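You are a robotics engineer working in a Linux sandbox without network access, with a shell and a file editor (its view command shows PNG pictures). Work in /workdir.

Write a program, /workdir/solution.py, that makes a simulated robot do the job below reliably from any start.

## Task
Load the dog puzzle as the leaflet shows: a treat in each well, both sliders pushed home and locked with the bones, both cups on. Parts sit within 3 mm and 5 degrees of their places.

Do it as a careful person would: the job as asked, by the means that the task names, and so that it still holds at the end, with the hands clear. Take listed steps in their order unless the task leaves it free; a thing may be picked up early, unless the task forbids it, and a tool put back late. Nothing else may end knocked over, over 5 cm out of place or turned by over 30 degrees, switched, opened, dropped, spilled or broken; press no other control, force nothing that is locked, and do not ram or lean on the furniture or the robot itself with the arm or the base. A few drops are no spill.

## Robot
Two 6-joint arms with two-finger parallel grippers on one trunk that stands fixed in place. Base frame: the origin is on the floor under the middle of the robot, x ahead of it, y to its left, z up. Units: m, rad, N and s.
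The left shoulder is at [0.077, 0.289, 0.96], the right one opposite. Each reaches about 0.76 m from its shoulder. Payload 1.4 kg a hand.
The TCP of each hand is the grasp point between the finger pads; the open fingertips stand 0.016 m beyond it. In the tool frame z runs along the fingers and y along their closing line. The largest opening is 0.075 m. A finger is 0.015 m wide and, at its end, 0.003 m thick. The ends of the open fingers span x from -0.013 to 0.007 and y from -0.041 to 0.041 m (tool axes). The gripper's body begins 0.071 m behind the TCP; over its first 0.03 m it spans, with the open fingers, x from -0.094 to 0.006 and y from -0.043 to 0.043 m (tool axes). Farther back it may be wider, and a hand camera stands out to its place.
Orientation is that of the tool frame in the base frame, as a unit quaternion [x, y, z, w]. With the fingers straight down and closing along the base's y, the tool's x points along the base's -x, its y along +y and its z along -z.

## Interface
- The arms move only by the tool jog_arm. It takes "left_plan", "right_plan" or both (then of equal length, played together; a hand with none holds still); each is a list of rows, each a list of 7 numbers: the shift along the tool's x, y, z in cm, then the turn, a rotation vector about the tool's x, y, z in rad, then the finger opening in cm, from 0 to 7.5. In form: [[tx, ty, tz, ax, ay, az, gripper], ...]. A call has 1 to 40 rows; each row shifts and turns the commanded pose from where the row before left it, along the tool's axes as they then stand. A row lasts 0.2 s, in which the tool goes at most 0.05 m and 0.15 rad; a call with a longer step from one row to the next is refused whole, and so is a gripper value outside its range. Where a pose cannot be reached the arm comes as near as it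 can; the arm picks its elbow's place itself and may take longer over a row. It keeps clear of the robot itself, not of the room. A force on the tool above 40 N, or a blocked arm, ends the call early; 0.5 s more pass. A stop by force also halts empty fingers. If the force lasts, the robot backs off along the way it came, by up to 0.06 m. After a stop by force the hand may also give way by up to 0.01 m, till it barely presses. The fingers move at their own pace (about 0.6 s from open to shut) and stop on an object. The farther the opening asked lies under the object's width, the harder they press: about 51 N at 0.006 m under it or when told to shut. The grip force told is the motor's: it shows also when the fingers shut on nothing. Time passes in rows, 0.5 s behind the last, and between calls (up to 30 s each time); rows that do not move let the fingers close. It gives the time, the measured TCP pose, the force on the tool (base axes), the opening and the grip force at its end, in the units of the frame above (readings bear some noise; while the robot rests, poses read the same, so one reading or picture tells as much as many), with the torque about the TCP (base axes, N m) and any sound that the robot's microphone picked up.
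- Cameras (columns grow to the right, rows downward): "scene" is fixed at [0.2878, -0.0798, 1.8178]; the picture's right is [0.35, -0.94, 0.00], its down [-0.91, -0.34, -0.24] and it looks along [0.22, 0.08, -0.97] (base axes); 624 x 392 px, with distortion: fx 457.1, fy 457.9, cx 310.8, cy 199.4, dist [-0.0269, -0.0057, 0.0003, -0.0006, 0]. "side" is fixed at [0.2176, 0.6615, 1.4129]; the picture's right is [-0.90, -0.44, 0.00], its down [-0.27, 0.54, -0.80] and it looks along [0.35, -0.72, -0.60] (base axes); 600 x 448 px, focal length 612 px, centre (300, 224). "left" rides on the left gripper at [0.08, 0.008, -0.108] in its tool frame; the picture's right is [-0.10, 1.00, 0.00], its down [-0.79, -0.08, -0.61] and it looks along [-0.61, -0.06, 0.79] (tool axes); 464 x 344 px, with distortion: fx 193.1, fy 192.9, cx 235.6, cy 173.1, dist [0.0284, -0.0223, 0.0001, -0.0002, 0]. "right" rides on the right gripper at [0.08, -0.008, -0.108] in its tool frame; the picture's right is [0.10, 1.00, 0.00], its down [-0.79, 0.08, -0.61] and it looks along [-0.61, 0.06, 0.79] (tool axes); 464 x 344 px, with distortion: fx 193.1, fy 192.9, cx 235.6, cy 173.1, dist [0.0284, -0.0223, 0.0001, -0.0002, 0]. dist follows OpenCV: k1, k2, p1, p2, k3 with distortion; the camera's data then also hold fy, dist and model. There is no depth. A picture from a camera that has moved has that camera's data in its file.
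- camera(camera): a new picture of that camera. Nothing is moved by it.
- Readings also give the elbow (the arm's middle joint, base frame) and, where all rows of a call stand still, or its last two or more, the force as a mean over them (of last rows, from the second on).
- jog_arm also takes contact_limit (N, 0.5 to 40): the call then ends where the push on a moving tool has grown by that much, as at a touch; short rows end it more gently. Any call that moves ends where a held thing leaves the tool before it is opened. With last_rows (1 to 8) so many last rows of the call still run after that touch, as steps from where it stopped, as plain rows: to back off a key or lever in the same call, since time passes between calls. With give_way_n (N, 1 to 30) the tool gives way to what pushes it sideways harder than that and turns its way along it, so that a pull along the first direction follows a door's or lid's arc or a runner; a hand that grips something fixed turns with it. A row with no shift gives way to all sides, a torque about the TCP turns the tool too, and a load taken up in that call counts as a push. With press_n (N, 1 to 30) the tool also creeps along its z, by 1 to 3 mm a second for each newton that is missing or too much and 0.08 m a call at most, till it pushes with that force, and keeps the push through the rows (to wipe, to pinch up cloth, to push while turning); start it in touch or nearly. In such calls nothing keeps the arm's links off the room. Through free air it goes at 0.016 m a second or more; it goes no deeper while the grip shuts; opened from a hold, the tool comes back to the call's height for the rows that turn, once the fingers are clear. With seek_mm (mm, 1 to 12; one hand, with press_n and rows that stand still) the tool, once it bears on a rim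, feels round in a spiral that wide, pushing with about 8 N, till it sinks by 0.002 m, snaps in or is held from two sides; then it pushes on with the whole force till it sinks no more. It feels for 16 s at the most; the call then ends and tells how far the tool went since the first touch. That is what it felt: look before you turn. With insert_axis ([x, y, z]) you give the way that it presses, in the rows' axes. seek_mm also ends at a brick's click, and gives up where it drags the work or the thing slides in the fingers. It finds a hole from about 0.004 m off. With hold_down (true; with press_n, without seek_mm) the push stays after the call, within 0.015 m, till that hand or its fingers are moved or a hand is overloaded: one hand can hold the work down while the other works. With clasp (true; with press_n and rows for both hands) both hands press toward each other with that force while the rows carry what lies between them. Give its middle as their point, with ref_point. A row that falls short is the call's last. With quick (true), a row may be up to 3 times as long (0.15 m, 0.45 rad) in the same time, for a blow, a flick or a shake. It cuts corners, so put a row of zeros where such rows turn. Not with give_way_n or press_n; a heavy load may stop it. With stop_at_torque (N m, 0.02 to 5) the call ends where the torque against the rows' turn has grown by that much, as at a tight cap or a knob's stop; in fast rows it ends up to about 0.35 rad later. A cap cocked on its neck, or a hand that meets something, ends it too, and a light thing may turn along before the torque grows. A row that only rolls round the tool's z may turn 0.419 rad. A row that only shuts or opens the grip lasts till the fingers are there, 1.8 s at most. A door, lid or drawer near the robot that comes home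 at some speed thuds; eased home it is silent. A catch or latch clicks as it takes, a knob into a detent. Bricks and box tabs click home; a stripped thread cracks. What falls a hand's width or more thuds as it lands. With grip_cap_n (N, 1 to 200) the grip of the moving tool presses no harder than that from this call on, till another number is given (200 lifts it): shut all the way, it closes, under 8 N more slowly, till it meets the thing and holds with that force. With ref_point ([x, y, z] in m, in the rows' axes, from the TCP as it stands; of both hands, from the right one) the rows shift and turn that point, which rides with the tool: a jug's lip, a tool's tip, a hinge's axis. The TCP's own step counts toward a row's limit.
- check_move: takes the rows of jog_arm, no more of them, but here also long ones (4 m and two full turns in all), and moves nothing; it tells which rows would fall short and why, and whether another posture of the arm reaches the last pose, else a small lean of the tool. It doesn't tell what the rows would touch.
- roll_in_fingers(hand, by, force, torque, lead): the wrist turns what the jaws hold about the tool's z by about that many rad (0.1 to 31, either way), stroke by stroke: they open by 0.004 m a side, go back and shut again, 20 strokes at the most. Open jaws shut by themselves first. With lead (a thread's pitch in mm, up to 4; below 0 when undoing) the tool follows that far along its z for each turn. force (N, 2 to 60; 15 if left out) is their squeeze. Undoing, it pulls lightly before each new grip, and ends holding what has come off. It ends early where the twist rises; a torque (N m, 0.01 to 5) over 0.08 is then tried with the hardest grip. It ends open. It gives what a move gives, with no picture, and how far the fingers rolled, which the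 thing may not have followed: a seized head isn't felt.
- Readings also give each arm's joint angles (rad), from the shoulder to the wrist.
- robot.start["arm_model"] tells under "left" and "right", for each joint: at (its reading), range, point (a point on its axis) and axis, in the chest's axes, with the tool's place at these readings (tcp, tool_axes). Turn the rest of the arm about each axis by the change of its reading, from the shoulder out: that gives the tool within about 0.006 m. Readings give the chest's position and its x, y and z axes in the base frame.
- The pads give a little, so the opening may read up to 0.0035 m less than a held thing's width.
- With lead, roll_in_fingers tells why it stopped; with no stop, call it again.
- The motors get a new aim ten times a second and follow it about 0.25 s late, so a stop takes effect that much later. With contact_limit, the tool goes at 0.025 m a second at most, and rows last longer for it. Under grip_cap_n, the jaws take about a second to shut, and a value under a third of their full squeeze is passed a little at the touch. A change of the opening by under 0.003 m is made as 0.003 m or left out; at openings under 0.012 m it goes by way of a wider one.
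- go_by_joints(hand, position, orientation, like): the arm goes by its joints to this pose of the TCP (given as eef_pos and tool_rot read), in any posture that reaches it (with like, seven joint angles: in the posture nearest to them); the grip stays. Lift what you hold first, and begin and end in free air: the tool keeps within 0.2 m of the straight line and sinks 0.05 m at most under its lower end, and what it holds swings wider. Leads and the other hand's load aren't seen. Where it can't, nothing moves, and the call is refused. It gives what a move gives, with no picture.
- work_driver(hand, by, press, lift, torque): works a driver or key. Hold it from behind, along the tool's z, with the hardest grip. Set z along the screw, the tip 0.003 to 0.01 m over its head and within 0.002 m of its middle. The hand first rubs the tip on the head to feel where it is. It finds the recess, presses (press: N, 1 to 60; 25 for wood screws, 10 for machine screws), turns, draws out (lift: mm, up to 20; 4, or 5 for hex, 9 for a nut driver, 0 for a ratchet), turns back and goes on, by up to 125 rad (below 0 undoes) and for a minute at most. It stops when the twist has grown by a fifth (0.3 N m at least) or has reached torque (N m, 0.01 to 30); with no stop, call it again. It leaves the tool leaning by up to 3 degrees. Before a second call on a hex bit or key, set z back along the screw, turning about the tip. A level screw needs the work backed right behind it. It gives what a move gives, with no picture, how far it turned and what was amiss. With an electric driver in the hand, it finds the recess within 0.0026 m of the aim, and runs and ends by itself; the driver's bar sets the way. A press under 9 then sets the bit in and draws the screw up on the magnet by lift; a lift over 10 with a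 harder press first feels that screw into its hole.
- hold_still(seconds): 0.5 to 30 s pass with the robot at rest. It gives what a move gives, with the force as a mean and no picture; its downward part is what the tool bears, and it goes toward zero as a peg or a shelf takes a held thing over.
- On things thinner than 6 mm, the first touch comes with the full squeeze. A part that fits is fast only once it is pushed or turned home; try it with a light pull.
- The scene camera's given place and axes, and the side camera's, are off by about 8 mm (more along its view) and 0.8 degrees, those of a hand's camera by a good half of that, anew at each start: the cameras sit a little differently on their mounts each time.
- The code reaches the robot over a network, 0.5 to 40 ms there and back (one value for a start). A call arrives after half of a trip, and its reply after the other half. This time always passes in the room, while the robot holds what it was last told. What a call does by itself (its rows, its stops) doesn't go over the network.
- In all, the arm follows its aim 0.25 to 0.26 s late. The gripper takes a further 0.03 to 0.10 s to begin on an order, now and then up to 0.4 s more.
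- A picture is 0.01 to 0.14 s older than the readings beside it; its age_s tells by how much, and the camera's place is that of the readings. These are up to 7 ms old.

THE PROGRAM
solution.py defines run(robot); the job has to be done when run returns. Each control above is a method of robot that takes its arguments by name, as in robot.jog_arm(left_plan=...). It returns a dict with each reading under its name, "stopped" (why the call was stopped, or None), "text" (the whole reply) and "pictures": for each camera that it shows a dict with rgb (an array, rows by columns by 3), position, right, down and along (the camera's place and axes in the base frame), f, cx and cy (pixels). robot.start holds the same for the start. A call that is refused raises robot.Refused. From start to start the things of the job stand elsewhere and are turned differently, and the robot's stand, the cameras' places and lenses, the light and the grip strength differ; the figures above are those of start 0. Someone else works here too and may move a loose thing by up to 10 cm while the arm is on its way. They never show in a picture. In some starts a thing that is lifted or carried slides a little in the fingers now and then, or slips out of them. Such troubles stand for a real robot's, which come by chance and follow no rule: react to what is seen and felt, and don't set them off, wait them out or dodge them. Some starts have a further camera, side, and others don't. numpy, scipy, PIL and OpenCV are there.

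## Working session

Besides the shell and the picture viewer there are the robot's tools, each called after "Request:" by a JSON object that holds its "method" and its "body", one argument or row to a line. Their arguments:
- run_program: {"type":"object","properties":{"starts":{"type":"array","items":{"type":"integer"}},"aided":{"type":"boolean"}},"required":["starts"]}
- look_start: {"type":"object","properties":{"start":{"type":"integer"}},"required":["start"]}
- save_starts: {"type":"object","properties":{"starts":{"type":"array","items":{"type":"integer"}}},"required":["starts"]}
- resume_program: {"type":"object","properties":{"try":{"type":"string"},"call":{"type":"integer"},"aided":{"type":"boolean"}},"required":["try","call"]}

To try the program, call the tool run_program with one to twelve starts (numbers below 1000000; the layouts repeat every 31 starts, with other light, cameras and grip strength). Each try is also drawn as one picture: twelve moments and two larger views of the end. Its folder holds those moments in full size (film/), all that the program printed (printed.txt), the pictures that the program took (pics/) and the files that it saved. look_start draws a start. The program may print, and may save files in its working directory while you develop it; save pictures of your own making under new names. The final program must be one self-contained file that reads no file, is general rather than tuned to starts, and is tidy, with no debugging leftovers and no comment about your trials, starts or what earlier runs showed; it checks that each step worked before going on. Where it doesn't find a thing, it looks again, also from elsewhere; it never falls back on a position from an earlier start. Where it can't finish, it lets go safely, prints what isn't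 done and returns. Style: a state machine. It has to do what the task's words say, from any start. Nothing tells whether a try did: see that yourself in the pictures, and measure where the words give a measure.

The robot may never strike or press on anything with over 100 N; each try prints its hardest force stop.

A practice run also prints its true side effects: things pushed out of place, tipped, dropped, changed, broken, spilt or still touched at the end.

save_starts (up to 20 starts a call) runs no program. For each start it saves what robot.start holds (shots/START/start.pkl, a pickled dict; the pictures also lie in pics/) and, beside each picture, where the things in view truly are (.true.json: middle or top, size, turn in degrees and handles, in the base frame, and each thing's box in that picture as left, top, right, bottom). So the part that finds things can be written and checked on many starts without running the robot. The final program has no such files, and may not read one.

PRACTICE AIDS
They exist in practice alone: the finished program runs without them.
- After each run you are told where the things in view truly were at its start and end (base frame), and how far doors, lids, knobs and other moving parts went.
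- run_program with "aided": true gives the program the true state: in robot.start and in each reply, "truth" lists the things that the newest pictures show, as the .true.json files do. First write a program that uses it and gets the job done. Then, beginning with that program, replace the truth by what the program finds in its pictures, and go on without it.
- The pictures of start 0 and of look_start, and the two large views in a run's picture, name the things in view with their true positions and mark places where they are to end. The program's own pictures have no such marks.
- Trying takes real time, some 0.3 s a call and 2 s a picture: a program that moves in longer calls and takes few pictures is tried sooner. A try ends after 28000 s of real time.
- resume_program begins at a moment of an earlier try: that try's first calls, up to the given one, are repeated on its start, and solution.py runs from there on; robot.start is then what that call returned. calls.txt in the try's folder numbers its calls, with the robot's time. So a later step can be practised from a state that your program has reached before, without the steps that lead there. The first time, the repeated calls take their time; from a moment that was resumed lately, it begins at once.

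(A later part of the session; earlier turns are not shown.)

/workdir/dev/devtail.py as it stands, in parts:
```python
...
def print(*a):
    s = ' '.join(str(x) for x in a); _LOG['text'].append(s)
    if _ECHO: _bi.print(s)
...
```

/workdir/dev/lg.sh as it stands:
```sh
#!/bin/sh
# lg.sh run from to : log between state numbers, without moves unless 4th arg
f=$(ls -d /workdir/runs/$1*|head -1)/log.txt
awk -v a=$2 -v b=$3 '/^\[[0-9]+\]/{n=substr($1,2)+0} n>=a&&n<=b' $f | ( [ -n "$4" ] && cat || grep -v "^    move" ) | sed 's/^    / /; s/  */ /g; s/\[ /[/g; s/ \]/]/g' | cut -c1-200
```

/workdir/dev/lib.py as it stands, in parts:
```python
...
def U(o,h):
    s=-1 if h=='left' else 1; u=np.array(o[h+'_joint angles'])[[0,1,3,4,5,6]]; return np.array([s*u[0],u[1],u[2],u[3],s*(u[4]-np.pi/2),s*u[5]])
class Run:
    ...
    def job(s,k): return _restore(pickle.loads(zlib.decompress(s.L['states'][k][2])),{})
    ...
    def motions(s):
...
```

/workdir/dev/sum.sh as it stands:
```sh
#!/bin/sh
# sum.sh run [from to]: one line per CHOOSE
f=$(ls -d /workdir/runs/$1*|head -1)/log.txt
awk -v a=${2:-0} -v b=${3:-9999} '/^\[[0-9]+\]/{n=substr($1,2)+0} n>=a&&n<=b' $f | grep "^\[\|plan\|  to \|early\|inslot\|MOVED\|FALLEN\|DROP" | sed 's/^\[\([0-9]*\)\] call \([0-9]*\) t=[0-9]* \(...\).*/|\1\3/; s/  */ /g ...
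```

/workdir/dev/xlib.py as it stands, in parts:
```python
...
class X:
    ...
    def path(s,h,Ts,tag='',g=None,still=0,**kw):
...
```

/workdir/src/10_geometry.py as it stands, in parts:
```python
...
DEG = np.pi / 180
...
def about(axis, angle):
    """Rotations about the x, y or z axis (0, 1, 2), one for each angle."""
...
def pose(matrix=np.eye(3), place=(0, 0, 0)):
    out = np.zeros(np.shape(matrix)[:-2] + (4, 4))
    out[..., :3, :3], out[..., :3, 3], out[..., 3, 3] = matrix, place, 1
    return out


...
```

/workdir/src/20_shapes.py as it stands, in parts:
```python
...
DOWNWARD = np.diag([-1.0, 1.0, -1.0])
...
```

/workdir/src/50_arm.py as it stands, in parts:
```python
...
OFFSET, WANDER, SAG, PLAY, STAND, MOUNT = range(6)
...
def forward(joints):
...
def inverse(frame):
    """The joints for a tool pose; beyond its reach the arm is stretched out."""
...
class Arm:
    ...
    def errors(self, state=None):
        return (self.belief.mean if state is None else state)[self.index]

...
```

Request:
{"method": "run_program", "body": {
  "starts": [20,22,0,2,14,26,28,29,30],
  "aided": true
}}

```text
start 20: the program ran to its end; ended at 1061 s after 424 calls; force stops 16, the hardest at 40 N; side effects: none; picture: runs/019_start20/film.png
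truly, at the start (base frame, m): dog puzzle board middle [0.484, 0.184, 0.757], turned -77.0 degrees; liver treat middle [0.481, -0.052, 0.75], turned -90.0 degrees; liver treat middle [0.481, -0.104, 0.75], turned -90.0 degrees; liver treat middle [0.481, -0.156, 0.75], turned -90.0 degrees; liver treat middle [0.484, -0.235, 0.75], turned 175.0 degrees; puzzle slider middle [0.55, -0.041, 0.757], turned -120.0 degrees; puzzle cup middle [0.621, -0.07, 0.766], turned -90.0 degrees; locking bone middle [0.537, -0.13, 0.765], turned -90.0 degrees; puzzle slider middle [0.549, -0.198, 0.757], turned -90.0 degrees; puzzle cup middle [0.724, -0.202, 0.762], turned 94.0 degrees; locking bone middle [0.61, -0.13, 0.765], turned -90.0 degrees; puzzle parts tray middle [0.555, -0.13, 0.746], turned -90.0 degrees
truly, at the end (base frame, m): dog puzzle board middle [0.484, 0.184, 0.757], turned -77.0 degrees; liver treat middle [0.416, 0.258, 0.766], turned 61.0 degrees; liver treat middle [0.502, 0.303, 0.755], turned -18.0 degrees; liver treat middle [0.458, 0.089, 0.766], turned -58.0 degrees; liver treat middle [0.554, 0.086, 0.755], turned 177.0 degrees; puzzle slider middle [0.555, 0.085, 0.777], turned -77.0 degrees; puzzle cup middle [0.621, -0.07, 0.766], turned -90.0 degrees; locking bone middle [0.512, 0.267, 0.77], turned 103.0 degrees; puzzle slider middle [0.504, 0.305, 0.777], turned 103.0 degrees; puzzle cup middle [0.724, -0.202, 0.762], turned 94.0 degrees; locking bone middle [0.61, -0.13, 0.765], turned -90.0 degrees; small yellow t-shirt middle [0.612, 0.541, 0.774], its own corners (two of the hem, then the upper outer ends) [[0.612, 0.472, 0.742], [0.612, 0.529, 0.741], [0.706, 0.57, 0.741], [0.53, 0.482, 0.745]], the middle of its top edge [0.617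, 0.632, 0.741], 21% lying open; puzzle parts tray middle [0.555, -0.13, 0.746], turned -90.0 degrees
 row 18 (right hand): the force on the tool passed its limit at 40 N (the readings are from after the stop); the commanded pose is now the measured one
recover ended early: stopped in row 5 (right hand): the force on the tool passed its limit at 40 N (the readings are from after the stop); the commanded pose is now the measured one
Not done: right bone, left cup, right cup
END truth BAD t1 t2 t2 t1 s1/0 s1/0 b1/0 b148/0!z0t0 c387/0!z-24t0 c228/0!z-24t0
END cpu 82s clock 1060.5 calls 424 pics 106

start 22: the program ran to its end; ended at 1249 s after 567 calls; force stops 0; side effects: none; picture: runs/019_start22/film.png
truly, at the start (base frame, m): dog puzzle board middle [0.385, 0.187, 0.757], turned 154.0 degrees; liver treat middle [0.431, -0.052, 0.75], turned -90.0 degrees; liver treat middle [0.449, -0.12, 0.75], turned 89.0 degrees; liver treat middle [0.409, -0.118, 0.75], turned 15.0 degrees; liver treat middle [0.372, -0.245, 0.746], turned -172.0 degrees; puzzle slider middle [0.499, -0.062, 0.757], turned -90.0 degrees; puzzle cup middle [0.571, -0.07, 0.766], turned -90.0 degrees; locking bone middle [0.487, -0.13, 0.765], turned -90.0 degrees; puzzle slider middle [0.499, -0.198, 0.757], turned -90.0 degrees; puzzle cup middle [0.588, -0.2, 0.766], turned -116.0 degrees; locking bone middle [0.663, -0.11, 0.761], turned 71.0 degrees; puzzle parts tray middle [0.505, -0.13, 0.746], turned -90.0 degrees
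truly, at the end (base frame, m): dog puzzle board middle [0.385, 0.187, 0.757], turned 154.0 degrees; liver treat middle [0.329, 0.27, 0.766], turned -56.0 degrees; liver treat middle [0.466, 0.097, 0.755], turned 142.0 degrees; liver treat middle [0.486, 0.19, 0.766], turned 75.0 degrees; liver treat middle [0.265, 0.196, 0.755], turned -31.0 degrees; puzzle slider middle [0.263, 0.196, 0.777], turned -26.0 degrees; puzzle cup middle [0.486, 0.19, 0.79], turned -6.0 degrees; locking bone middle [0.299, 0.179, 0.77], turned -26.0 degrees; puzzle slider middle [0.466, 0.096, 0.777], turned -26.0 degrees; puzzle cup middle [0.328, 0.268, 0.79], turned -34.0 degrees; locking bone middle [0.431, 0.113, 0.77], turned 153.0 degrees; small yellow t-shirt middle [0.562, 0.541, 0.774], its own corners (two of the hem, then the upper outer ends) [[0.562, 0.472, 0.742], [0.562, 0.529, 0.741], [0.656, 0.57, 0.741], [0.48, 0.482, 0.745]], the middle of its top edge [0.567, 0.632, 0.741], 21% lying open; puzzle parts tray middle [0.505, -0.13, 0.746], turned -90.0 degrees
grasp ended early: the treat is not between the fingers
The puzzle is loaded.
END truth OK t2 t1 t2 t1 s0/-0 s1/-0 b0/-1 b1/-0 c2/0 c1/0
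END cpu 153s clock 1248.7 calls 567 pics 170

start 0: the program ran to its end; ended at 914 s after 444 calls; force stops 32, the hardest at 40 N; side effects: none; picture: runs/019_start0/film.png
truly, at the start (base frame, m): dog puzzle board middle [0.526, 0.186, 0.757], turned -93.0 degrees; liver treat middle [0.487, -0.042, 0.75], turned 102.0 degrees; liver treat middle [0.489, -0.114, 0.75], turned 125.0 degrees; liver treat middle [0.481, -0.156, 0.75], turned -90.0 degrees; liver treat middle [0.428, -0.023, 0.746], turned 163.0 degrees; puzzle slider middle [0.549, -0.062, 0.757], turned -90.0 degrees; puzzle cup middle [0.621, -0.07, 0.766], turned -90.0 degrees; locking bone middle [0.537, -0.13, 0.765], turned -90.0 degrees; puzzle slider middle [0.549, -0.198, 0.757], turned -90.0 degrees; puzzle cup middle [0.721, -0.206, 0.762], turned -168.0 degrees; locking bone middle [0.682, -0.132, 0.761], turned -96.0 degrees; puzzle parts tray middle [0.555, -0.13, 0.746], turned -90.0 degrees
truly, at the end (base frame, m): dog puzzle board middle [0.526, 0.186, 0.757], turned -93.0 degrees; liver treat middle [0.482, 0.276, 0.766], turned 149.0 degrees; liver treat middle [0.567, 0.071, 0.755], turned 142.0 degrees; liver treat middle [0.577, 0.296, 0.755], turned -33.0 degrees; liver treat middle [0.473, 0.099, 0.766], turned 150.0 degrees; puzzle slider middle [0.565, 0.07, 0.777], turned -93.0 degrees; puzzle cup middle [0.528, -0.107, 0.766], turned -88.0 degrees; locking bone middle [0.575, 0.256, 0.77], turned 87.0 degrees; puzzle slider middle [0.578, 0.296, 0.777], turned 87.0 degrees; puzzle cup middle [0.721, -0.206, 0.762], turned -168.0 degrees; locking bone middle [0.568, 0.11, 0.77], turned 87.0 degrees; small yellow t-shirt middle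 [0.612, 0.541, 0.774], its own corners (two of the hem, then the upper outer ends) [[0.612, 0.472, 0.742], [0.612, 0.529, 0.741], [0.706, 0.57, 0.741], [0.53, 0.482, 0.745]], the middle of its top edge [0.617, 0.632, 0.741], 21% lying open
 ended early: stopped in row 7 (right hand): the force on the tool passed its limit at 40 N (the readings are from after the stop); the commanded pose is now the measured one
lift ended early: stopped in row 6 (right hand): the force on the tool passed its limit at 40 N (the readings are from after the stop); the commanded pose is now the measured one
Not done: left cup, right cup
END truth BAD t1 t2 t1 t1 s0/0 s1/0 b1/0 b0/0 c386/0!z-24t0 c215/0!z-24t0
END cpu 55s clock 913.5 calls 444 pics 115

start 2: the program ran to its end; ended at 861 s after 452 calls; force stops 0; side effects: none; picture: runs/019_start2/film.png
truly, at the start (base frame, m): dog puzzle board middle [0.481, 0.286, 0.757], turned -90.0 degrees; liver treat middle [0.431, 0.048, 0.75], turned -90.0 degrees; liver treat middle [0.431, -0.004, 0.75], turned -90.0 degrees; liver treat middle [0.431, -0.056, 0.75], turned -90.0 degrees; liver treat middle [0.31, 0.021, 0.746], turned 49.0 degrees; puzzle slider middle [0.499, 0.038, 0.757], turned -90.0 degrees; puzzle cup middle [0.571, 0.03, 0.766], turned -90.0 degrees; locking bone middle [0.487, -0.03, 0.765], turned -90.0 degrees; puzzle slider middle [0.499, -0.098, 0.757], turned -90.0 degrees; puzzle cup middle [0.571, -0.09, 0.766], turned -90.0 degrees; locking bone middle [0.664, -0.103, 0.761], turned 126.0 degrees; puzzle parts tray middle [0.505, -0.03, 0.746], turned -90.0 degrees; dog puzzle leaflet middle [0.754, 0.157, 0.873], turned -89.0 degrees
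truly, at the end (base frame, m): dog puzzle board middle [0.481, 0.286, 0.757], turned -90.0 degrees; liver treat middle [0.432, 0.373, 0.766], turned -71.0 degrees; liver treat middle [0.528, 0.398, 0.755], turned -42.0 degrees; liver treat middle [0.526, 0.173, 0.755], turned -71.0 degrees; liver treat middle [0.432, 0.199, 0.766], turned 29.0 degrees; puzzle slider middle [0.527, 0.173, 0.777], turned -90.0 degrees; puzzle cup middle [0.434, 0.373, 0.79], turned -51.0 degrees; locking bone middle [0.526, 0.212, 0.77], turned -91.0 degrees; puzzle slider middle [0.528, 0.399, 0.777], turned 90.0 degrees; puzzle cup middle [0.433, 0.198, 0.79], turned -21.0 degrees; locking bone middle [0.528, 0.359, 0.77], turned -90.0 degrees; small yellow t-shirt middle [0.562, 0.641, 0.774], its own corners (two of the hem, then the upper outer ends) [[0.562, 0.572, 0.742], [0.562, 0.629, 0.741], [0.656, 0.67, 0.741], [0.48, 0.582, 0.745]], the middle of its top edge [0.567, 0.732, 0.741], 21% lying open
grasp ended early: the treat is not between the fingers
The puzzle is loaded.
END truth OK t1 t1 t1 t1 s1/0 s0/0 b1/0 b1/-1 c1/0 c0/0
END cpu 58s clock 860.6 calls 452 pics 135

start 14: the program ran to its end; ended at 1034 s after 509 calls; force stops 0; side effects: none; picture: runs/019_start14/film.png
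truly, at the start (base frame, m): dog puzzle board middle [0.54, 0.135, 0.757], turned -90.0 degrees; liver treat middle [0.456, -0.115, 0.75], turned 76.0 degrees; liver treat middle [0.481, -0.154, 0.75], turned -90.0 degrees; liver treat middle [0.481, -0.206, 0.75], turned -90.0 degrees; liver treat middle [0.398, -0.185, 0.746], turned -49.0 degrees; puzzle slider middle [0.549, -0.112, 0.757], turned -90.0 degrees; puzzle cup middle [0.621, -0.12, 0.766], turned -90.0 degrees; locking bone middle [0.537, -0.18, 0.765], turned -90.0 degrees; puzzle slider middle [0.549, -0.248, 0.757], turned -90.0 degrees; puzzle cup middle [0.621, -0.24, 0.766], turned -90.0 degrees; locking bone middle [0.726, -0.245, 0.761], turned 75.0 degrees; puzzle parts tray middle [0.555, -0.18, 0.746], turned -90.0 degrees
truly, at the end (base frame, m): dog puzzle board middle [0.54, 0.135, 0.757], turned -90.0 degrees; liver treat middle [0.586, 0.024, 0.755], turned 56.0 degrees; liver treat middle [0.586, 0.247, 0.755], turned -10.0 degrees; liver treat middle [0.493, 0.222, 0.766], turned -40.0 degrees; liver treat middle [0.494, 0.048, 0.766], turned -30.0 degrees; puzzle slider middle [0.586, 0.022, 0.777], turned -90.0 degrees; puzzle cup middle [0.493, 0.223, 0.79], turned -80.0 degrees; locking bone middle [0.586, 0.209, 0.77], turned 91.0 degrees; puzzle slider middle [0.587, 0.248, 0.777], turned 90.0 degrees; puzzle cup middle [0.492, 0.048, 0.79], turned -61.0 degrees; locking bone middle [0.586, 0.061, 0.77], turned -88.0 degrees; small yellow t-shirt middle [0.612, 0.491, 0.774], its own corners (two of the hem, then the upper outer ends) [[0.612, 0.422, 0.742], [0.612, 0.479, 0.741], [0.706, 0.52, 0.741], [0.53, 0.432, 0.745]], the middle of its top edge [0.617, 0.582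, 0.741], 21% lying open; puzzle parts tray middle [0.555, -0.18, 0.746], turned -90.0 degrees
The puzzle is loaded.
END truth OK t1 t2 t0 t1 s1/0 s0/0 b0/1 b1/2 c1/0 c1/0
END cpu 61s clock 1033.8 calls 509 pics 143

start 26: the program ran to its end; ended at 1596 s after 544 calls; force stops 0; side effects: none; picture: runs/019_start26/film.png
truly, at the start (base frame, m): dog puzzle board middle [0.494, 0.083, 0.757], turned -101.0 degrees; liver treat middle [0.462, -0.162, 0.75], turned -40.0 degrees; liver treat middle [0.481, -0.204, 0.75], turned -90.0 degrees; liver treat middle [0.481, -0.256, 0.75], turned -90.0 degrees; liver treat middle [0.392, -0.137, 0.746], turned 102.0 degrees; puzzle slider middle [0.549, -0.162, 0.757], turned -90.0 degrees; puzzle cup middle [0.621, -0.17, 0.766], turned -90.0 degrees; locking bone middle [0.537, -0.23, 0.765], turned -90.0 degrees; puzzle slider middle [0.549, -0.298, 0.757], turned -90.0 degrees; puzzle cup middle [0.641, -0.313, 0.766], turned 136.0 degrees; locking bone middle [0.729, -0.28, 0.761], turned -55.0 degrees; puzzle parts tray middle [0.555, -0.23, 0.746], turned -90.0 degrees
truly, at the end (base frame, m): dog puzzle board middle [0.494, 0.083, 0.757], turned -101.0 degrees; liver treat middle [0.462, 0.179, 0.766], turned 19.0 degrees; liver treat middle [0.429, 0.005, 0.766], turned -21.0 degrees; liver treat middle [0.516, -0.035, 0.755], turned -77.0 degrees; liver treat middle [0.561, 0.184, 0.755], turned 174.0 degrees; puzzle slider middle [0.517, -0.036, 0.777], turned -101.0 degrees; puzzle cup middle [0.621, -0.17, 0.766], turned -90.0 degrees; locking bone middle [0.526, 0.003, 0.77], turned -101.0 degrees; puzzle slider middle [0.56, 0.185, 0.777], turned -101.0 degrees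; puzzle cup middle [0.641, -0.313, 0.766], turned 136.0 degrees; locking bone middle [0.773, -0.273, 0.751], turned -97.0 degrees; small yellow t-shirt middle [0.612, 0.441, 0.774], its own corners (two of the hem, then the upper outer ends) [[0.612, 0.372, 0.742], [0.612, 0.429, 0.741], [0.706, 0.47, 0.741], [0.53, 0.382, 0.745]], the middle of its top edge [0.617, 0.532, 0.741], 21% lying open; puzzle parts tray middle [0.555, -0.23, 0.746], turned -90.0 degrees
grasp ended early: the slider is not between the fingers
grasp ended early: the fingers did not close on the bone
Not done: left bone, left cup, right cup
END truth BAD t1 t2 t2 t1 s1/0 s1/0 b146/0!z0t0 b1/0 c382/0!z-24t0 c260/0!z-24t0
END cpu 421s clock 1595.6 calls 544 pics 166

start 28: the program ran to its end; ended at 831 s after 425 calls; force stops 0; side effects: none; picture: runs/019_start28/film.png
truly, at the start (base frame, m): dog puzzle board middle [0.432, 0.189, 0.757], turned -32.0 degrees; liver treat middle [0.431, -0.052, 0.75], turned -90.0 degrees; liver treat middle [0.431, -0.104, 0.75], turned -90.0 degrees; liver treat middle [0.431, -0.156, 0.75], turned -90.0 degrees; liver treat middle [0.288, -0.107, 0.746], turned -97.0 degrees; puzzle slider middle [0.499, -0.062, 0.757], turned -90.0 degrees; puzzle cup middle [0.571, -0.07, 0.766], turned -90.0 degrees; locking bone middle [0.487, -0.13, 0.765], turned -90.0 degrees; puzzle slider middle [0.499, -0.198, 0.757], turned -90.0 degrees; puzzle cup middle [0.676, -0.189, 0.762], turned -60.0 degrees; locking bone middle [0.56, -0.13, 0.765], turned -90.0 degrees; puzzle parts tray middle [0.505, -0.13, 0.746], turned -90.0 degrees
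truly, at the end (base frame, m): dog puzzle board middle [0.432, 0.189, 0.757], turned -32.0 degrees; liver treat middle [0.333, 0.196, 0.766], turned -62.0 degrees; liver treat middle [0.482, 0.102, 0.766], turned -72.0 degrees; liver treat middle [0.552, 0.167, 0.755], turned -163.0 degrees; liver treat middle [0.361, 0.288, 0.755], turned -79.0 degrees; puzzle slider middle [0.361, 0.288, 0.777], turned -32.0 degrees; puzzle cup middle [0.481, 0.102, 0.79], turned -62.0 degrees; locking bone middle [0.394, 0.267, 0.77], turned -32.0 degrees; puzzle slider middle [0.553, 0.168, 0.777], turned -32.0 degrees; puzzle cup middle [0.332, 0.196, 0.79], turned 8.0 degrees; locking bone middle [0.518, 0.188, 0.77], turned 148.0 degrees; small yellow t-shirt middle [0.562, 0.541, 0.774], its own corners (two of the hem, then the upper outer ends) [[0.562, 0.472, 0.742], [0.562, 0.529, 0.741], [0.656, 0.57, 0.741], [0.48, 0.482, 0.745]], the middle of its top edge [0.567, 0.632, 0.741], 21% lying open; puzzle parts tray middle [0.505, -0.13, 0.746], turned -90.0 degrees
The puzzle is loaded.
END truth OK t2 t1 t1 t2 s0/0 s1/0 b0/0 b1/0 c1/0 c0/0
END cpu 52s clock 830.8 calls 425 pics 126

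start 29: the program ran to its end; ended at 909 s after 442 calls; force stops 0; side effects: none; picture: runs/019_start29/film.png
truly, at the start (base frame, m): dog puzzle board middle [0.49, 0.185, 0.757], turned -90.0 degrees; liver treat middle [0.431, -0.052, 0.75], turned -90.0 degrees; liver treat middle [0.431, -0.104, 0.75], turned -90.0 degrees; liver treat middle [0.431, -0.156, 0.75], turned -90.0 degrees; liver treat middle [0.371, -0.143, 0.746], turned -144.0 degrees; puzzle slider middle [0.499, -0.062, 0.757], turned -90.0 degrees; puzzle cup middle [0.571, -0.07, 0.766], turned -90.0 degrees; locking bone middle [0.487, -0.13, 0.765], turned -90.0 degrees; puzzle slider middle [0.499, -0.198, 0.757], turned -90.0 degrees; puzzle cup middle [0.566, -0.173, 0.766], turned 179.0 degrees; locking bone middle [0.654, -0.177, 0.761], turned -168.0 degrees; puzzle parts tray middle [0.505, -0.13, 0.746], turned -90.0 degrees
truly, at the end (base frame, m): dog puzzle board middle [0.49, 0.185, 0.757], turned -90.0 degrees; liver treat middle [0.538, 0.297, 0.755], turned -50.0 degrees; liver treat middle [0.442, 0.097, 0.766], turned -80.0 degrees; liver treat middle [0.538, 0.073, 0.755], turned -39.0 degrees; liver treat middle [0.442, 0.273, 0.766], turned -44.0 degrees; puzzle slider middle [0.537, 0.072, 0.777], turned -90.0 degrees; puzzle cup middle [0.443, 0.273, 0.79], turned -30.0 degrees; locking bone middle [0.536, 0.259, 0.77], turned 91.0 degrees; puzzle slider middle [0.536, 0.298, 0.777], turned 90.0 degrees; puzzle cup middle [0.442, 0.098, 0.79], turned -141.0 degrees; locking bone middle [0.536, 0.112, 0.77], turned -90.0 degrees; small yellow t-shirt middle [0.562, 0.541, 0.774], its own corners (two of the hem, then the upper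 outer ends) [[0.562, 0.472, 0.742], [0.562, 0.529, 0.741], [0.656, 0.57, 0.741], [0.48, 0.482, 0.745]], the middle of its top edge [0.567, 0.632, 0.741], 21% lying open; puzzle parts tray middle [0.505, -0.13, 0.746], turned -90.0 degrees
The puzzle is loaded.
END truth OK t2 t0 t0 t2 s0/0 s1/0 b0/1 b1/0 c1/0 c1/0
END cpu 66s clock 909.4 calls 442 pics 131

start 30: the program ran to its end; ended at 828 s after 427 calls; force stops 0; side effects: none; picture: runs/019_start30/film.png
truly, at the start (base frame, m): dog puzzle board middle [0.49, 0.085, 0.757], turned -90.0 degrees; liver treat middle [0.431, -0.152, 0.75], turned -90.0 degrees; liver treat middle [0.411, -0.207, 0.75], turned -23.0 degrees; liver treat middle [0.431, -0.256, 0.75], turned -90.0 degrees; liver treat middle [0.359, -0.259, 0.746], turned -20.0 degrees; puzzle slider middle [0.499, -0.162, 0.757], turned -90.0 degrees; puzzle cup middle [0.572, -0.195, 0.766], turned 171.0 degrees; locking bone middle [0.505, -0.23, 0.765], turned 82.0 degrees; puzzle slider middle [0.499, -0.298, 0.757], turned -90.0 degrees; puzzle cup middle [0.571, -0.29, 0.766], turned -90.0 degrees; locking bone middle [0.675, -0.294, 0.761], turned 176.0 degrees; puzzle parts tray middle [0.505, -0.23, 0.746], turned -90.0 degrees
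truly, at the end (base frame, m): dog puzzle board middle [0.49, 0.085, 0.757], turned -90.0 degrees; liver treat middle [0.536, -0.027, 0.755], turned -90.0 degrees; liver treat middle [0.536, 0.197, 0.755], turned 46.0 degrees; liver treat middle [0.441, -0.003, 0.766], turned -20.0 degrees; liver treat middle [0.442, 0.173, 0.766], turned 40.0 degrees; puzzle slider middle [0.537, 0.198, 0.777], turned -90.0 degrees; puzzle cup middle [0.442, 0.172, 0.79], turned -149.0 degrees; locking bone middle [0.536, 0.011, 0.77], turned 89.0 degrees; puzzle slider middle [0.537, -0.028, 0.777], turned -90.0 degrees; puzzle cup middle [0.442, -0.003, 0.79], turned -31.0 degrees; locking bone middle [0.536, 0.159, 0.77], turned -90.0 degrees; small yellow t-shirt middle [0.562, 0.441, 0.774], its own corners (two of the hem, then the upper outer ends) [[0.562, 0.372, 0.742], [0.562, 0.429, 0.741], [0.656, 0.47, 0.741], [0.48, 0.382, 0.745]], the middle of its top edge [0.567, 0.532, 0.741], 21% lying open; puzzle parts tray middle [0.505, -0.23, 0.746], turned -90.0 degrees
The puzzle is loaded.
END truth OK t1 t0 t0 t0 s1/0 s1/0 b1/0 b1/-1 c1/0 c0/0
END cpu 56s clock 828.2 calls 427 pics 125
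```

```bash
cd /workdir; cd dev; for s in 0 20; do n=$(grep -B30 -m1 "40 N" ../runs/019_start$s/log.txt | grep "^\[" | tail -1 | sed 's/\[\([0-9]*\)\].*/\1/'); sh lg.sh 019_start$s $((n-2)) $((n+4)) m | cut -c1-125; echo; done; sh sum.sh 019_start26 | tail -6
```

```text
[135] call 398 t=827 GRASP
 grip 34.4 -> 33.9 F 0.0
 move r to [609.7 -72.8 793.5] err [-0.1 -1.2 -2.2] 0.21deg F [1.0, 0.8, 0.3] op 33.9
 pic 400 board 107 0.68 jump 0.18deg 0.8mm
 track cup [616. -70.5] ok 155 m0.59 n1 [-0.4 -1. 0.] tilt 0.0
 grip 0.0 -> 20.8 F 30.1
[136] call 403 t=834 LIFT
 move r to [610.9 -71.9 857.8] err [-2.7 -0.2 -3.9] 0.91deg F [-5.6, -2.5, -2.0] op 20.8
 pic 404 board 156 0.57 jump 1.13deg 14.9mm BOARD MOVED 12
 held 130 m0.55 n1 [0. 0.7 -0. -0.7 -0.3 0.2]
[137] call 405 t=837 CARRY
 !! stopped stopped in row 8 (right hand): the force on the tool passed its limit at 40 N (the readings are from after the st
carry ended early: stopped in row 8 (right hand): the force on the tool passed its limit at 40 N (the readings are from after
[138] call 406 t=840 RECOVER
[139] call 406 t=840 LIFT
 !! stopped stopped in row 9 (right hand): the force on the tool passed its limit at 40 N (the readings are from after the st
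lift ended early: stopped in row 9 (right hand): the force on the tool passed its limit at 40 N (the readings are from after 
[140] call 407 t=842 RECOVER
[141] call 407 t=842 LIFT
 !! stopped stopped in row 8 (right hand): the force on the tool passed its limit at 40 N (the readings are from after the st
lift ended early: stopped in row 8 (right hand): the force on the tool passed its limit at 40 N (the readings are from after 

[109] call 336 t=690 SURVEY
 move r to [742.9 -333.2 822.4] err [0. 0.6 2.1] 0.38deg F [-2.5, 0.5, 0.2] op 75.0
 move r to [260.6 -418.6 958.6] err [-0.8 -0.5 0.3] 0.83deg F [-1.1, 0.8, 0.0] op 75.0
 board [467.9 184.9] -77.9 tray [535. -130.] c(604,-67)0.83 c(703,-202)0.70 t(884,80)0.77 t(878,-381)0.69 t(743,6)0.58 t(630,
[110] call 340 t=705 CHOOSE
 plan 19.2 right bone [775.2 -331.2 740.] tilt 54 yaw 0 w 47 
[111] call 340 t=705 APPROACH
 !! stopped stopped in row 18 (right hand): the force on the tool passed its limit at 40 N (the readings are from after the s
approach ended early: stopped in row 18 (right hand): the force on the tool passed its limit at 40 N (the readings are from a
[112] call 342 t=722 RECOVER
 move r to [733.5 -328.6 822.8] err [14.2 -1.5 47.4] 6.59deg F [2.2, -0.8, -0.8] op 75.0
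[113] call 344 t=725 SURVEY
 move r to [260.8 -417.8 958.3] err [-0.7 -0.3 -1.5] 0.62deg F [-2.2, 0.8, -1.9] op 75.0
 board [467.9 184.9] -77.9 tray [535. -130.] c(604,-67)0.83 c(703,-202)0.70 t(884,82)0.76 t(878,-381)0.67 t(630,475)0.58 t(74
[114] call 347 t=736 CHOOSE
 plan 19.2 right bone [775.2 -331.2 740.] tilt 54 yaw 0 w 47 
[115] call 347 t=736 APPROACH
 !! stopped stopped in row 18 (right hand): the force on the tool passed its limit at 40 N (the readings are from after the s
approach ended early: stopped in row 18 (right hand): the force on the tool passed its limit at 40 N (the readings are from a

108CHO|109INS m0.71 [0 0 -0.7 0.1 -0.6 0 ] True
110CHO 13.7 R bone [716. -283.2 740 ] t48 y30 w 45 |111APP 14.3 R bone [716.3 -284.9 740 ] t48 y28 w 46 |112GRAgrasp: the fingers did not close on the bone|113REC|114SUR
115CHO 26.9 R bone [744.8 -268.8 740 ] t48 y-10 w 24 |116APP FALLEN 0 [760.8 -276.4 740 ] y-7 m0.58|117SUR
118CHO|119SEA|120SUR
121CHO|122SEA|123FIN
```

```bash
cd /workdir/dev && python3 - <<'E'
from lib import *
for run,a,b in (('019_start0',396,412),('019_start20',332,350)):
    R=Run(run)
    for i in range(a,b):
        n,k,o=R.calls[i]
        if n!='camera': print(i,n[:4],len(k.get('right_plan',[])),U(o,'right'),np.array(o['right_eef_pos'])*1000,o['right_force'],o['right_moment'],'STOP' if o['stopped'] else '')
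    print(next(c[2]['text'] for c in R.calls if c[2].get('stopped'))[:400])
E
tail -4 ../runs/019_start0/log.txt | head -2 | cut -c1-300; sh lg.sh 019_start26 111 117 m | cut -c1-130
```

```text
396 hold 0 [0.39 1.15 0.65 0.77 0.01 0.07] [618.1 -67.4 844.1] [0.6, 0.5, -0.2] [0.04, -0.02, -0.01] 
398 jog_ 1 [0.39 1.15 0.66 0.78 0.01 0.07] [617.5 -67.7 843.7] [-2.2, 0.1, -0.5] [-0.02, -0.04, 0.01] 
399 jog_ 8 [0.4  1.17 0.78 0.63 0.01 0.07] [615.2 -62.2 803.4] [1.0, 0.8, 0.3] [-0.01, -0.01, -0.02] 
401 jog_ 1 [0.41 1.17 0.76 0.64 0.02 0.07] [616.9 -61.6 806.4] [5.0, 2.9, 0.8] [-0.01, 0.03, 0.03] 
402 jog_ 1 [0.41 1.17 0.76 0.65 0.02 0.07] [616.6 -61.4 805.9] [1.2, 0.5, 0.4] [-0.01, 0.02, 0.0] 
403 jog_ 12 [0.41 1.19 0.48 0.92 0.02 0.07] [613.7 -61.8 865.6] [-5.6, -2.5, -2.0] [0.04, -0.05, 0.04] 
405 jog_ 8 [0.4  1.25 0.51 1.04 0.02 0.07] [575.8 -79.5 816. ] [2.9, 0.8, 0.0] [-0.02, 0.06, 0.01] STOP
406 jog_ 14 [0.4  1.24 0.53 1.15 0.02 0.07] [549.3 -93.4 810.5] [7.9, 3.2, 0.7] [0.04, 0.05, 0.06] STOP
407 jog_ 15 [0.4  1.27 0.49 1.24 0.02 0.07] [532.9 -99.1 807.6] [-5.6, -2.4, -1.1] [-0.03, 0.01, 0.02] STOP
408 jog_ 13 [0.4  1.25 0.52 1.19 0.02 0.07] [539.7 -94.8 808.6] [7.6, 2.0, 1.6] [-0.01, 0.05, 0.01] STOP
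409 jog_ 15 [0.4  1.28 0.49 1.25 0.02 0.07] [528.1 -99.5 802.7] [-4.0, -1.4, -0.7] [-0.02, -0.03, -0.02] STOP
410 jog_ 14 [0.4  1.25 0.52 1.2  0.02 0.07] [538.1 -96.9 807.6] [5.9, 3.5, 0.2] [-0.03, 0.0, -0.02] STOP
411 jog_ 15 [0.4  1.27 0.51 1.25 0.02 0.06] [ 526.9 -101.3  799.6] [-1.2, -1.3, 0.1] [-0.05, -0.01, 0.01] STOP
clock: 840.0
left_eef_pos: [0.2839, 0.4375, 0.9585]
left_tool_rot: [-0.269, 0.96, 0.02, 0.071]
left_force: [0.8, 0.1, 0.1]
left_moment: [0.01, 0.03, 0.01]
left_opening: 0.0749
left_gripper_force: 0.1
left_joint angles: [-0.552, 0.0, 0.0, 1.895, 1.1, 1.569, -0.003]
left_elbow: [0.0771, 0.3111, 1.2239]
right_eef_pos: [0.5758, -0.0795, 0.816]
right_tool_rot: [-0.162, 0.972, 0.032, 0.165]
right_force:
333 jog_ 0 [-0.56 -0.01  1.9   1.1   0.   -0.  ] [ 281.6 -438.5  958.9] [0.2, 0.2, -0.2] [0.0, -0.01, 0.06] 
334 jog_ 40 [-0.03  1.24  0.65  0.09  0.    0.01] [ 784.5 -320.8  894.3] [-19.3, 0.7, 0.8] [-0.11, 0.06, -0.04] STOP
335 go_b 0 [-0.03  1.26  0.73  0.11  0.    0.01] [ 764.7 -321.4  834.4] [-13.8, 0.4, -3.4] [-0.01, 0.13, 0.0] 
336 jog_ 11 [-0.03  1.22  0.69  0.18  0.    0.01] [ 764.8 -321.2  868.8] [-2.5, 0.5, 0.2] [0.0, -0.02, 0.03] 
337 jog_ 40 [-0.34  0.03  2.22  0.38  0.   -0.01] [ 375.9 -411.1  885.9] [3.0, -1.5, -0.2] [0.05, 0.0, 0.11] 
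338 jog_ 15 [-0.55 -0.01  1.9   1.1   0.01 -0.01] [ 281.9 -438.2  958.5] [-1.1, 0.8, 0.0] [-0.03, -0.02, -0.03] 
340 jog_ 40 [-0.03  0.9   1.25 -0.15 -0.    0.01] [ 723.4 -318.2  896.5] [-6.9, -0.7, 0.7] [0.01, -0.07, 0.01] 
341 jog_ 21 [-0.02  1.29  0.73  0.14  0.    0.  ] [ 757.1 -317.1  814.7] [-2.2, 0.4, -4.2] [-0.01, 0.03, 0.02] STOP
342 jog_ 8 [-0.03  1.15  0.69  0.2   0.    0.  ] [ 767.2 -321.   915.7] [2.2, -0.8, -0.8] [-0.03, 0.04, 0.0] 
343 go_b 0 [-0.03  1.15  0.69  0.21  0.    0.  ] [ 766.8 -320.5  912.6] [1.5, 0.1, -0.9] [0.01, 0.05, -0.01] 
344 jog_ 40 [-0.35 -0.04  2.18  0.49  0.   -0.01] [ 365.8 -412.7  908.4] [-3.8, 2.2, -0.8] [0.0, -0.05, 0.0] 
345 jog_ 14 [-0.55  0.01  1.9   1.1   0.01 -0.01] [ 282.  -437.3  955.1] [-2.2, 0.8, -1.9] [-0.03, -0.01, -0.05] 
347 jog_ 40 [-0.03  0.9   1.24 -0.13 -0.    0.01] [ 723.8 -318.4  898.5] [4.7, -0.5, 0.1] [-0.04, 0.1, -0.07] 
348 jog_ 21 [-0.02  1.28  0.73  0.14  0.    0.01] [ 756.4 -316.4  816.5] [-3.0, 0.3, -4.4] [-0.01, 0.06, 0.05] STOP
349 jog_ 8 [-0.03  1.13  0.7   0.18  0.    0.01] [ 768.8 -320.   926.8] [-8.2, 0.3, 0.1] [-0.01, -0.09, 0.02] 
clock: 689.0
left_eef_pos: [0.2828, 0.4361, 0.9598]
left_tool_rot: [-0.272, 0.96, 0.02, 0.068]
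left_force: [0.1, -0.4, 0.0]
left_moment: [0.05, 0.02, -0.02]
left_opening: 0.075
left_gripper_force: 0.0
left_joint angles: [-0.548, -0.005, 0.0, 1.895, 1.107, 1.573, 0.005]
left_elbow: [0.0761, 0.3101, 1.224]
right_eef_pos: [0.7845, -0.3208, 0.8943]
right_tool_rot: [0.016, 0.834, -0.007, 0.552]
right_f
left [[-16.1, 3.7, -3.2, -12.7, -31.2, 6.3], [-0.0, 0.0, -0.0, -0.0, -0.0, -0.0], [0.0, 6.9, 33.4, 4.3, 13.5, 0.0], [2.1, 0.3, -0.2, 0.2, 1.1, 0.7], [-0.6, -15.7, -0.3, -3.4, 0.6, -1.2], [-0.4, -6.8, -6.2, -0.1, 7.1, -8.6]] [-3.3 -3.4 -8.1  7.7 -3.1 -2.7  2.   7.5  2.9  4.8  3.4  2.4]
right [[-8.0, -4.0, -11.7, 72.9, 5.8, -32.8], [-0.0, 0.0, 0.0, 0.0, 0.0, -0.0], [0.0, 14.7, 26.9, 8.7, 19.1, 0.0], [2.3, 0.5, 0.8, 0.7, 1.0, 0.9], [2.8, -8.3, -0.1, 8.7, 4.1, -5.1], [-6.7, 3.6, -2.0, -1.8, 2.6, -6.9]] [ 1.4 -3.2  3.8 -4.   0.4  1.9  2.7  5.2  2.9  2.8  3.   2.8]
[111] call 376 t=794 APPROACH
 move r to [708.4 -287.6 829.4] err [0. -0.7 1.5] 0.47deg F [-3.2, 0.2, -0.4] op 75.0
 pic 378 no board
 track bone [716. -283.2] ok 140 m0.47 n12 [0.3 -1.7 -0.] tilt 0.0
 plan 14.3 right bone [716.3 -284.9 740.] tilt 48 yaw 28 w 46 
[112] call 379 t=804 GRASP
 grip 62.4 -> 62.0 F 0.0
 move r to [708.6 -289.1 785.4] err [-0.6 0.1 -1.2] 0.16deg F [-3.1, 0.4, 0.3] op 62.0
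 pic 381 no board
 track bone [716.3 -284.9] ok 114 m0.67 n1 [-6. -3. -0.] tilt 0.0
 move r to [701.9 -290.5 785.4] err [-0.9 0.6 0.1] 0.18deg F [-0.1, -0.5, 0.3] op 62.0
 pic 383 no board
 track bone [710.2 -287.9] ok 89 m0.57 n1 [-2.4 0.3 0.] tilt 0.0
 grip 0.0 -> 0.0 F 0.1
 grip 62.4 -> 62.2 F 0.2
grasp ended early: the fingers did not close on the bone
[113] call 386 t=818 RECOVER
 move r to [701.3 -290.2 822.4] err [-0.8 1.1 -2.7] 0.44deg F [-8.0, 0.7, 0.5] op 62.2
[114] call 387 t=820 SURVEY
 move r to [272.8 -436.8 956.2] err [-0.1 1.1 0.6] 0.62deg F [0.2, 0.3, -0.8] op 62.2
 board [483.8 80.8] -100.6 tray [545. -235.] c(612,-176)0.61 b(745,-269)0.59 c(630,-320)0.55 t(794,-19)0.70 t(814,-134)0.67 t(866,
[115] call 389 t=828 CHOOSE
 plan 26.9 right bone [744.8 -268.8 740.] tilt 48 yaw -10 w 24 
[116] call 389 t=828 APPROACH
 move r to [720. -264.4 829.4] err [1.1 -0. 1.4] 0.33deg F [-3.3, -0.2, -1.1] op 75.0
 pic 391 no board
 track bone [744.8 -268.8] NO 56 m0.12 n12 [0. 0. 0.] tilt 0.0
 track bone [707.9 -287.6] NO 52 m0.04 n12 [0. 0. 0.] tilt 0.0
 track treat [736. -271.3] NO 27 m0.31 n12 [0. 0. 0.] tilt 0.0
 track fallen bone [762.4 -276.8] ok 65 m0.59 n1 [-1.6 0.4 -0.] tilt 0.0
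 FALLEN 0 [760.8 -276.4 740.] yaw -7 m0.58
[117] call 392 t=842 SURVEY
 move r to [273.2 -436.1 956.5] err [-0.6 1.2 0.1] 0.32deg F [0.2, -0.4, -1.1] op 75.0
 board [483.8 80.8] -100.6 tray [545. -235.] f(761,-276)0.80 c(612,-176)0.61 c(630,-320)0.55 t(794,-19)0.70 t(814,-134)0.67 t(866,
```

View /workdir/runs/019_start0/film.png

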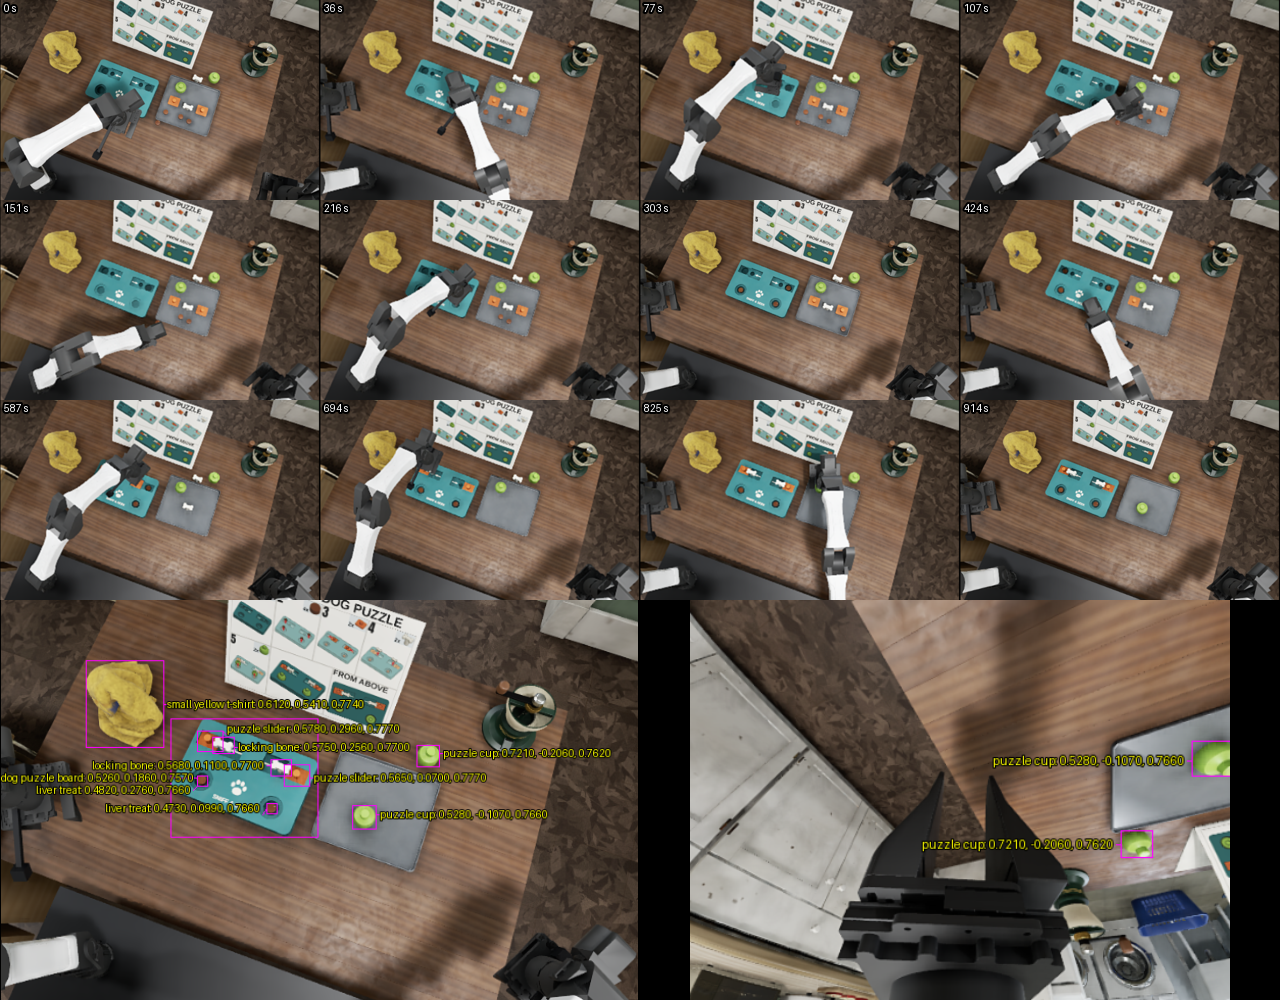

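```bash
cd /workdir/dev && python3 - <<'E'
from lib import *
print('tilt',np.array([14,21,28,35,42,48,54,60]))
for z in (.785,.85):
  for r in (.52,.56,.6,.63,.66,.69,.72):
    print(z,r,np.array([inverse(pose(about(1,-t*DEG)@DOWNWARD,(r,0,z-.96)))[2] for t in (14,21,28,35,42,48,54,60)]))
import re
rows=[]
for d in sorted(glob.glob('../runs/01[3489]_*')):
    R=Run(os.path.basename(d)); J=R.job(len(R.L['states'])-1)
    for i,h,A,q0,q1,o in R.motions():
        off=J.arms[h=='right'].errors()[OFFSET]
        e=A[:,2].min()
        if e<1.25: rows.append((e,q1[2],off[3],bool(o['stopped']) and 'left the' not in o['stopped'],np.abs(q1-A[-1])[1:4].max(),norm(o[h+'_force']),os.path.basename(d),h[0],norm((forward(q1)[:3,3]+(.06,.3 if h=='left' else -.3,.96))-o[h+'_eef_pos'])))
X=np.array([r[:6]+r[8:] for r in rows],float)
for lo,hi in ((0,.55),(.55,.65),(.65,.75),(.75,.85),(.85,.95),(.95,1.05),(1.05,1.25)):
    for name,m2 in (('off<.03',X[:,2]<.03),('.03-.1',(X[:,2]>=.03)&(X[:,2]<.1)),('>.1',X[:,2]>=.1)):
        m=(X[:,0]>=lo)&(X[:,0]<hi)&m2
        if m.any(): print(lo,name,'n',m.sum(),'stops',int(X[m,3].sum()),'jerr90 %.3f'%np.quantile(X[m,4],.9),'F90 %.1f'%np.quantile(X[m,5],.9),'fk %.1f'%(X[m,6].max()*1e3),end=' | ')
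    print()
print(sorted({(r[6],r[7],round(r[2],2)) for r in rows if r[3]}))
E
```

```text
tilt [14 21 28 35 42 48 54 60]
0.785 0.52 [0.89 1.19 1.41 1.6  1.77 1.88 1.99 2.07]
0.785 0.56 [0.24 0.75 1.1  1.34 1.53 1.66 1.78 1.87]
0.785 0.6 [0.24 0.24 0.57 0.99 1.24 1.4  1.54 1.64]
0.785 0.63 [0.24 0.24 0.24 0.54 0.96 1.17 1.33 1.45]
0.785 0.66 [0.24 0.24 0.24 0.24 0.46 0.87 1.08 1.23]
0.785 0.69 [0.24 0.24 0.24 0.24 0.24 0.24 0.72 0.95]
0.785 0.72 [0.24 0.24 0.24 0.24 0.24 0.24 0.24 0.42]
0.85 0.52 [0.7  1.06 1.32 1.52 1.7  1.84 1.95 2.06]
0.85 0.56 [0.24 0.5  0.97 1.25 1.46 1.61 1.74 1.85]
0.85 0.6 [0.24 0.24 0.24 0.87 1.16 1.35 1.5  1.63]
0.85 0.63 [0.24 0.24 0.24 0.24 0.86 1.11 1.29 1.44]
0.85 0.66 [0.24 0.24 0.24 0.24 0.24 0.77 1.03 1.21]
0.85 0.69 [0.24 0.24 0.24 0.24 0.24 0.24 0.64 0.92]
0.85 0.72 [0.24 0.24 0.24 0.24 0.24 0.24 0.24 0.27]
0 off<.03 n 53 stops 1 jerr90 0.069 F90 8.2 fk 1.0 | 0 .03-.1 n 16 stops 1 jerr90 0.049 F90 8.1 fk 0.6 | 0 >.1 n 11 stops 11 jerr90 0.203 F90 6.3 fk 1.0 | 
0.55 off<.03 n 147 stops 0 jerr90 0.040 F90 7.5 fk 1.0 | 0.55 .03-.1 n 42 stops 0 jerr90 0.037 F90 6.1 fk 1.4 | 0.55 >.1 n 15 stops 1 jerr90 0.036 F90 7.6 fk 1.1 | 
0.65 off<.03 n 289 stops 0 jerr90 0.028 F90 7.0 fk 1.2 | 0.65 .03-.1 n 90 stops 0 jerr90 0.027 F90 7.4 fk 1.1 | 0.65 >.1 n 40 stops 12 jerr90 0.057 F90 5.7 fk 1.0 | 
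0.75 off<.03 n 445 stops 0 jerr90 0.024 F90 5.3 fk 1.1 | 0.75 .03-.1 n 180 stops 0 jerr90 0.029 F90 7.6 fk 1.2 | 0.75 >.1 n 12 stops 0 jerr90 0.020 F90 5.9 fk 0.9 | 
0.85 off<.03 n 820 stops 0 jerr90 0.022 F90 5.1 fk 1.4 | 0.85 .03-.1 n 298 stops 0 jerr90 0.025 F90 4.9 fk 1.3 | 0.85 >.1 n 24 stops 0 jerr90 0.016 F90 7.6 fk 1.2 | 
0.95 off<.03 n 873 stops 0 jerr90 0.020 F90 5.8 fk 1.3 | 0.95 .03-.1 n 495 stops 0 jerr90 0.023 F90 5.2 fk 1.6 | 0.95 >.1 n 23 stops 0 jerr90 0.011 F90 2.9 fk 1.0 | 
1.05 off<.03 n 1142 stops 0 jerr90 0.020 F90 4.5 fk 1.2 | 1.05 .03-.1 n 637 stops 0 jerr90 0.022 F90 4.5 fk 1.2 | 1.05 >.1 n 34 stops 0 jerr90 0.012 F90 7.7 fk 1.6 | 
[('014_start13', 'l', np.float64(0.02)), ('014_start20', 'r', np.float64(0.19)), ('019_start0', 'r', np.float64(0.07)), ('019_start20', 'r', np.float64(0.19))]
```

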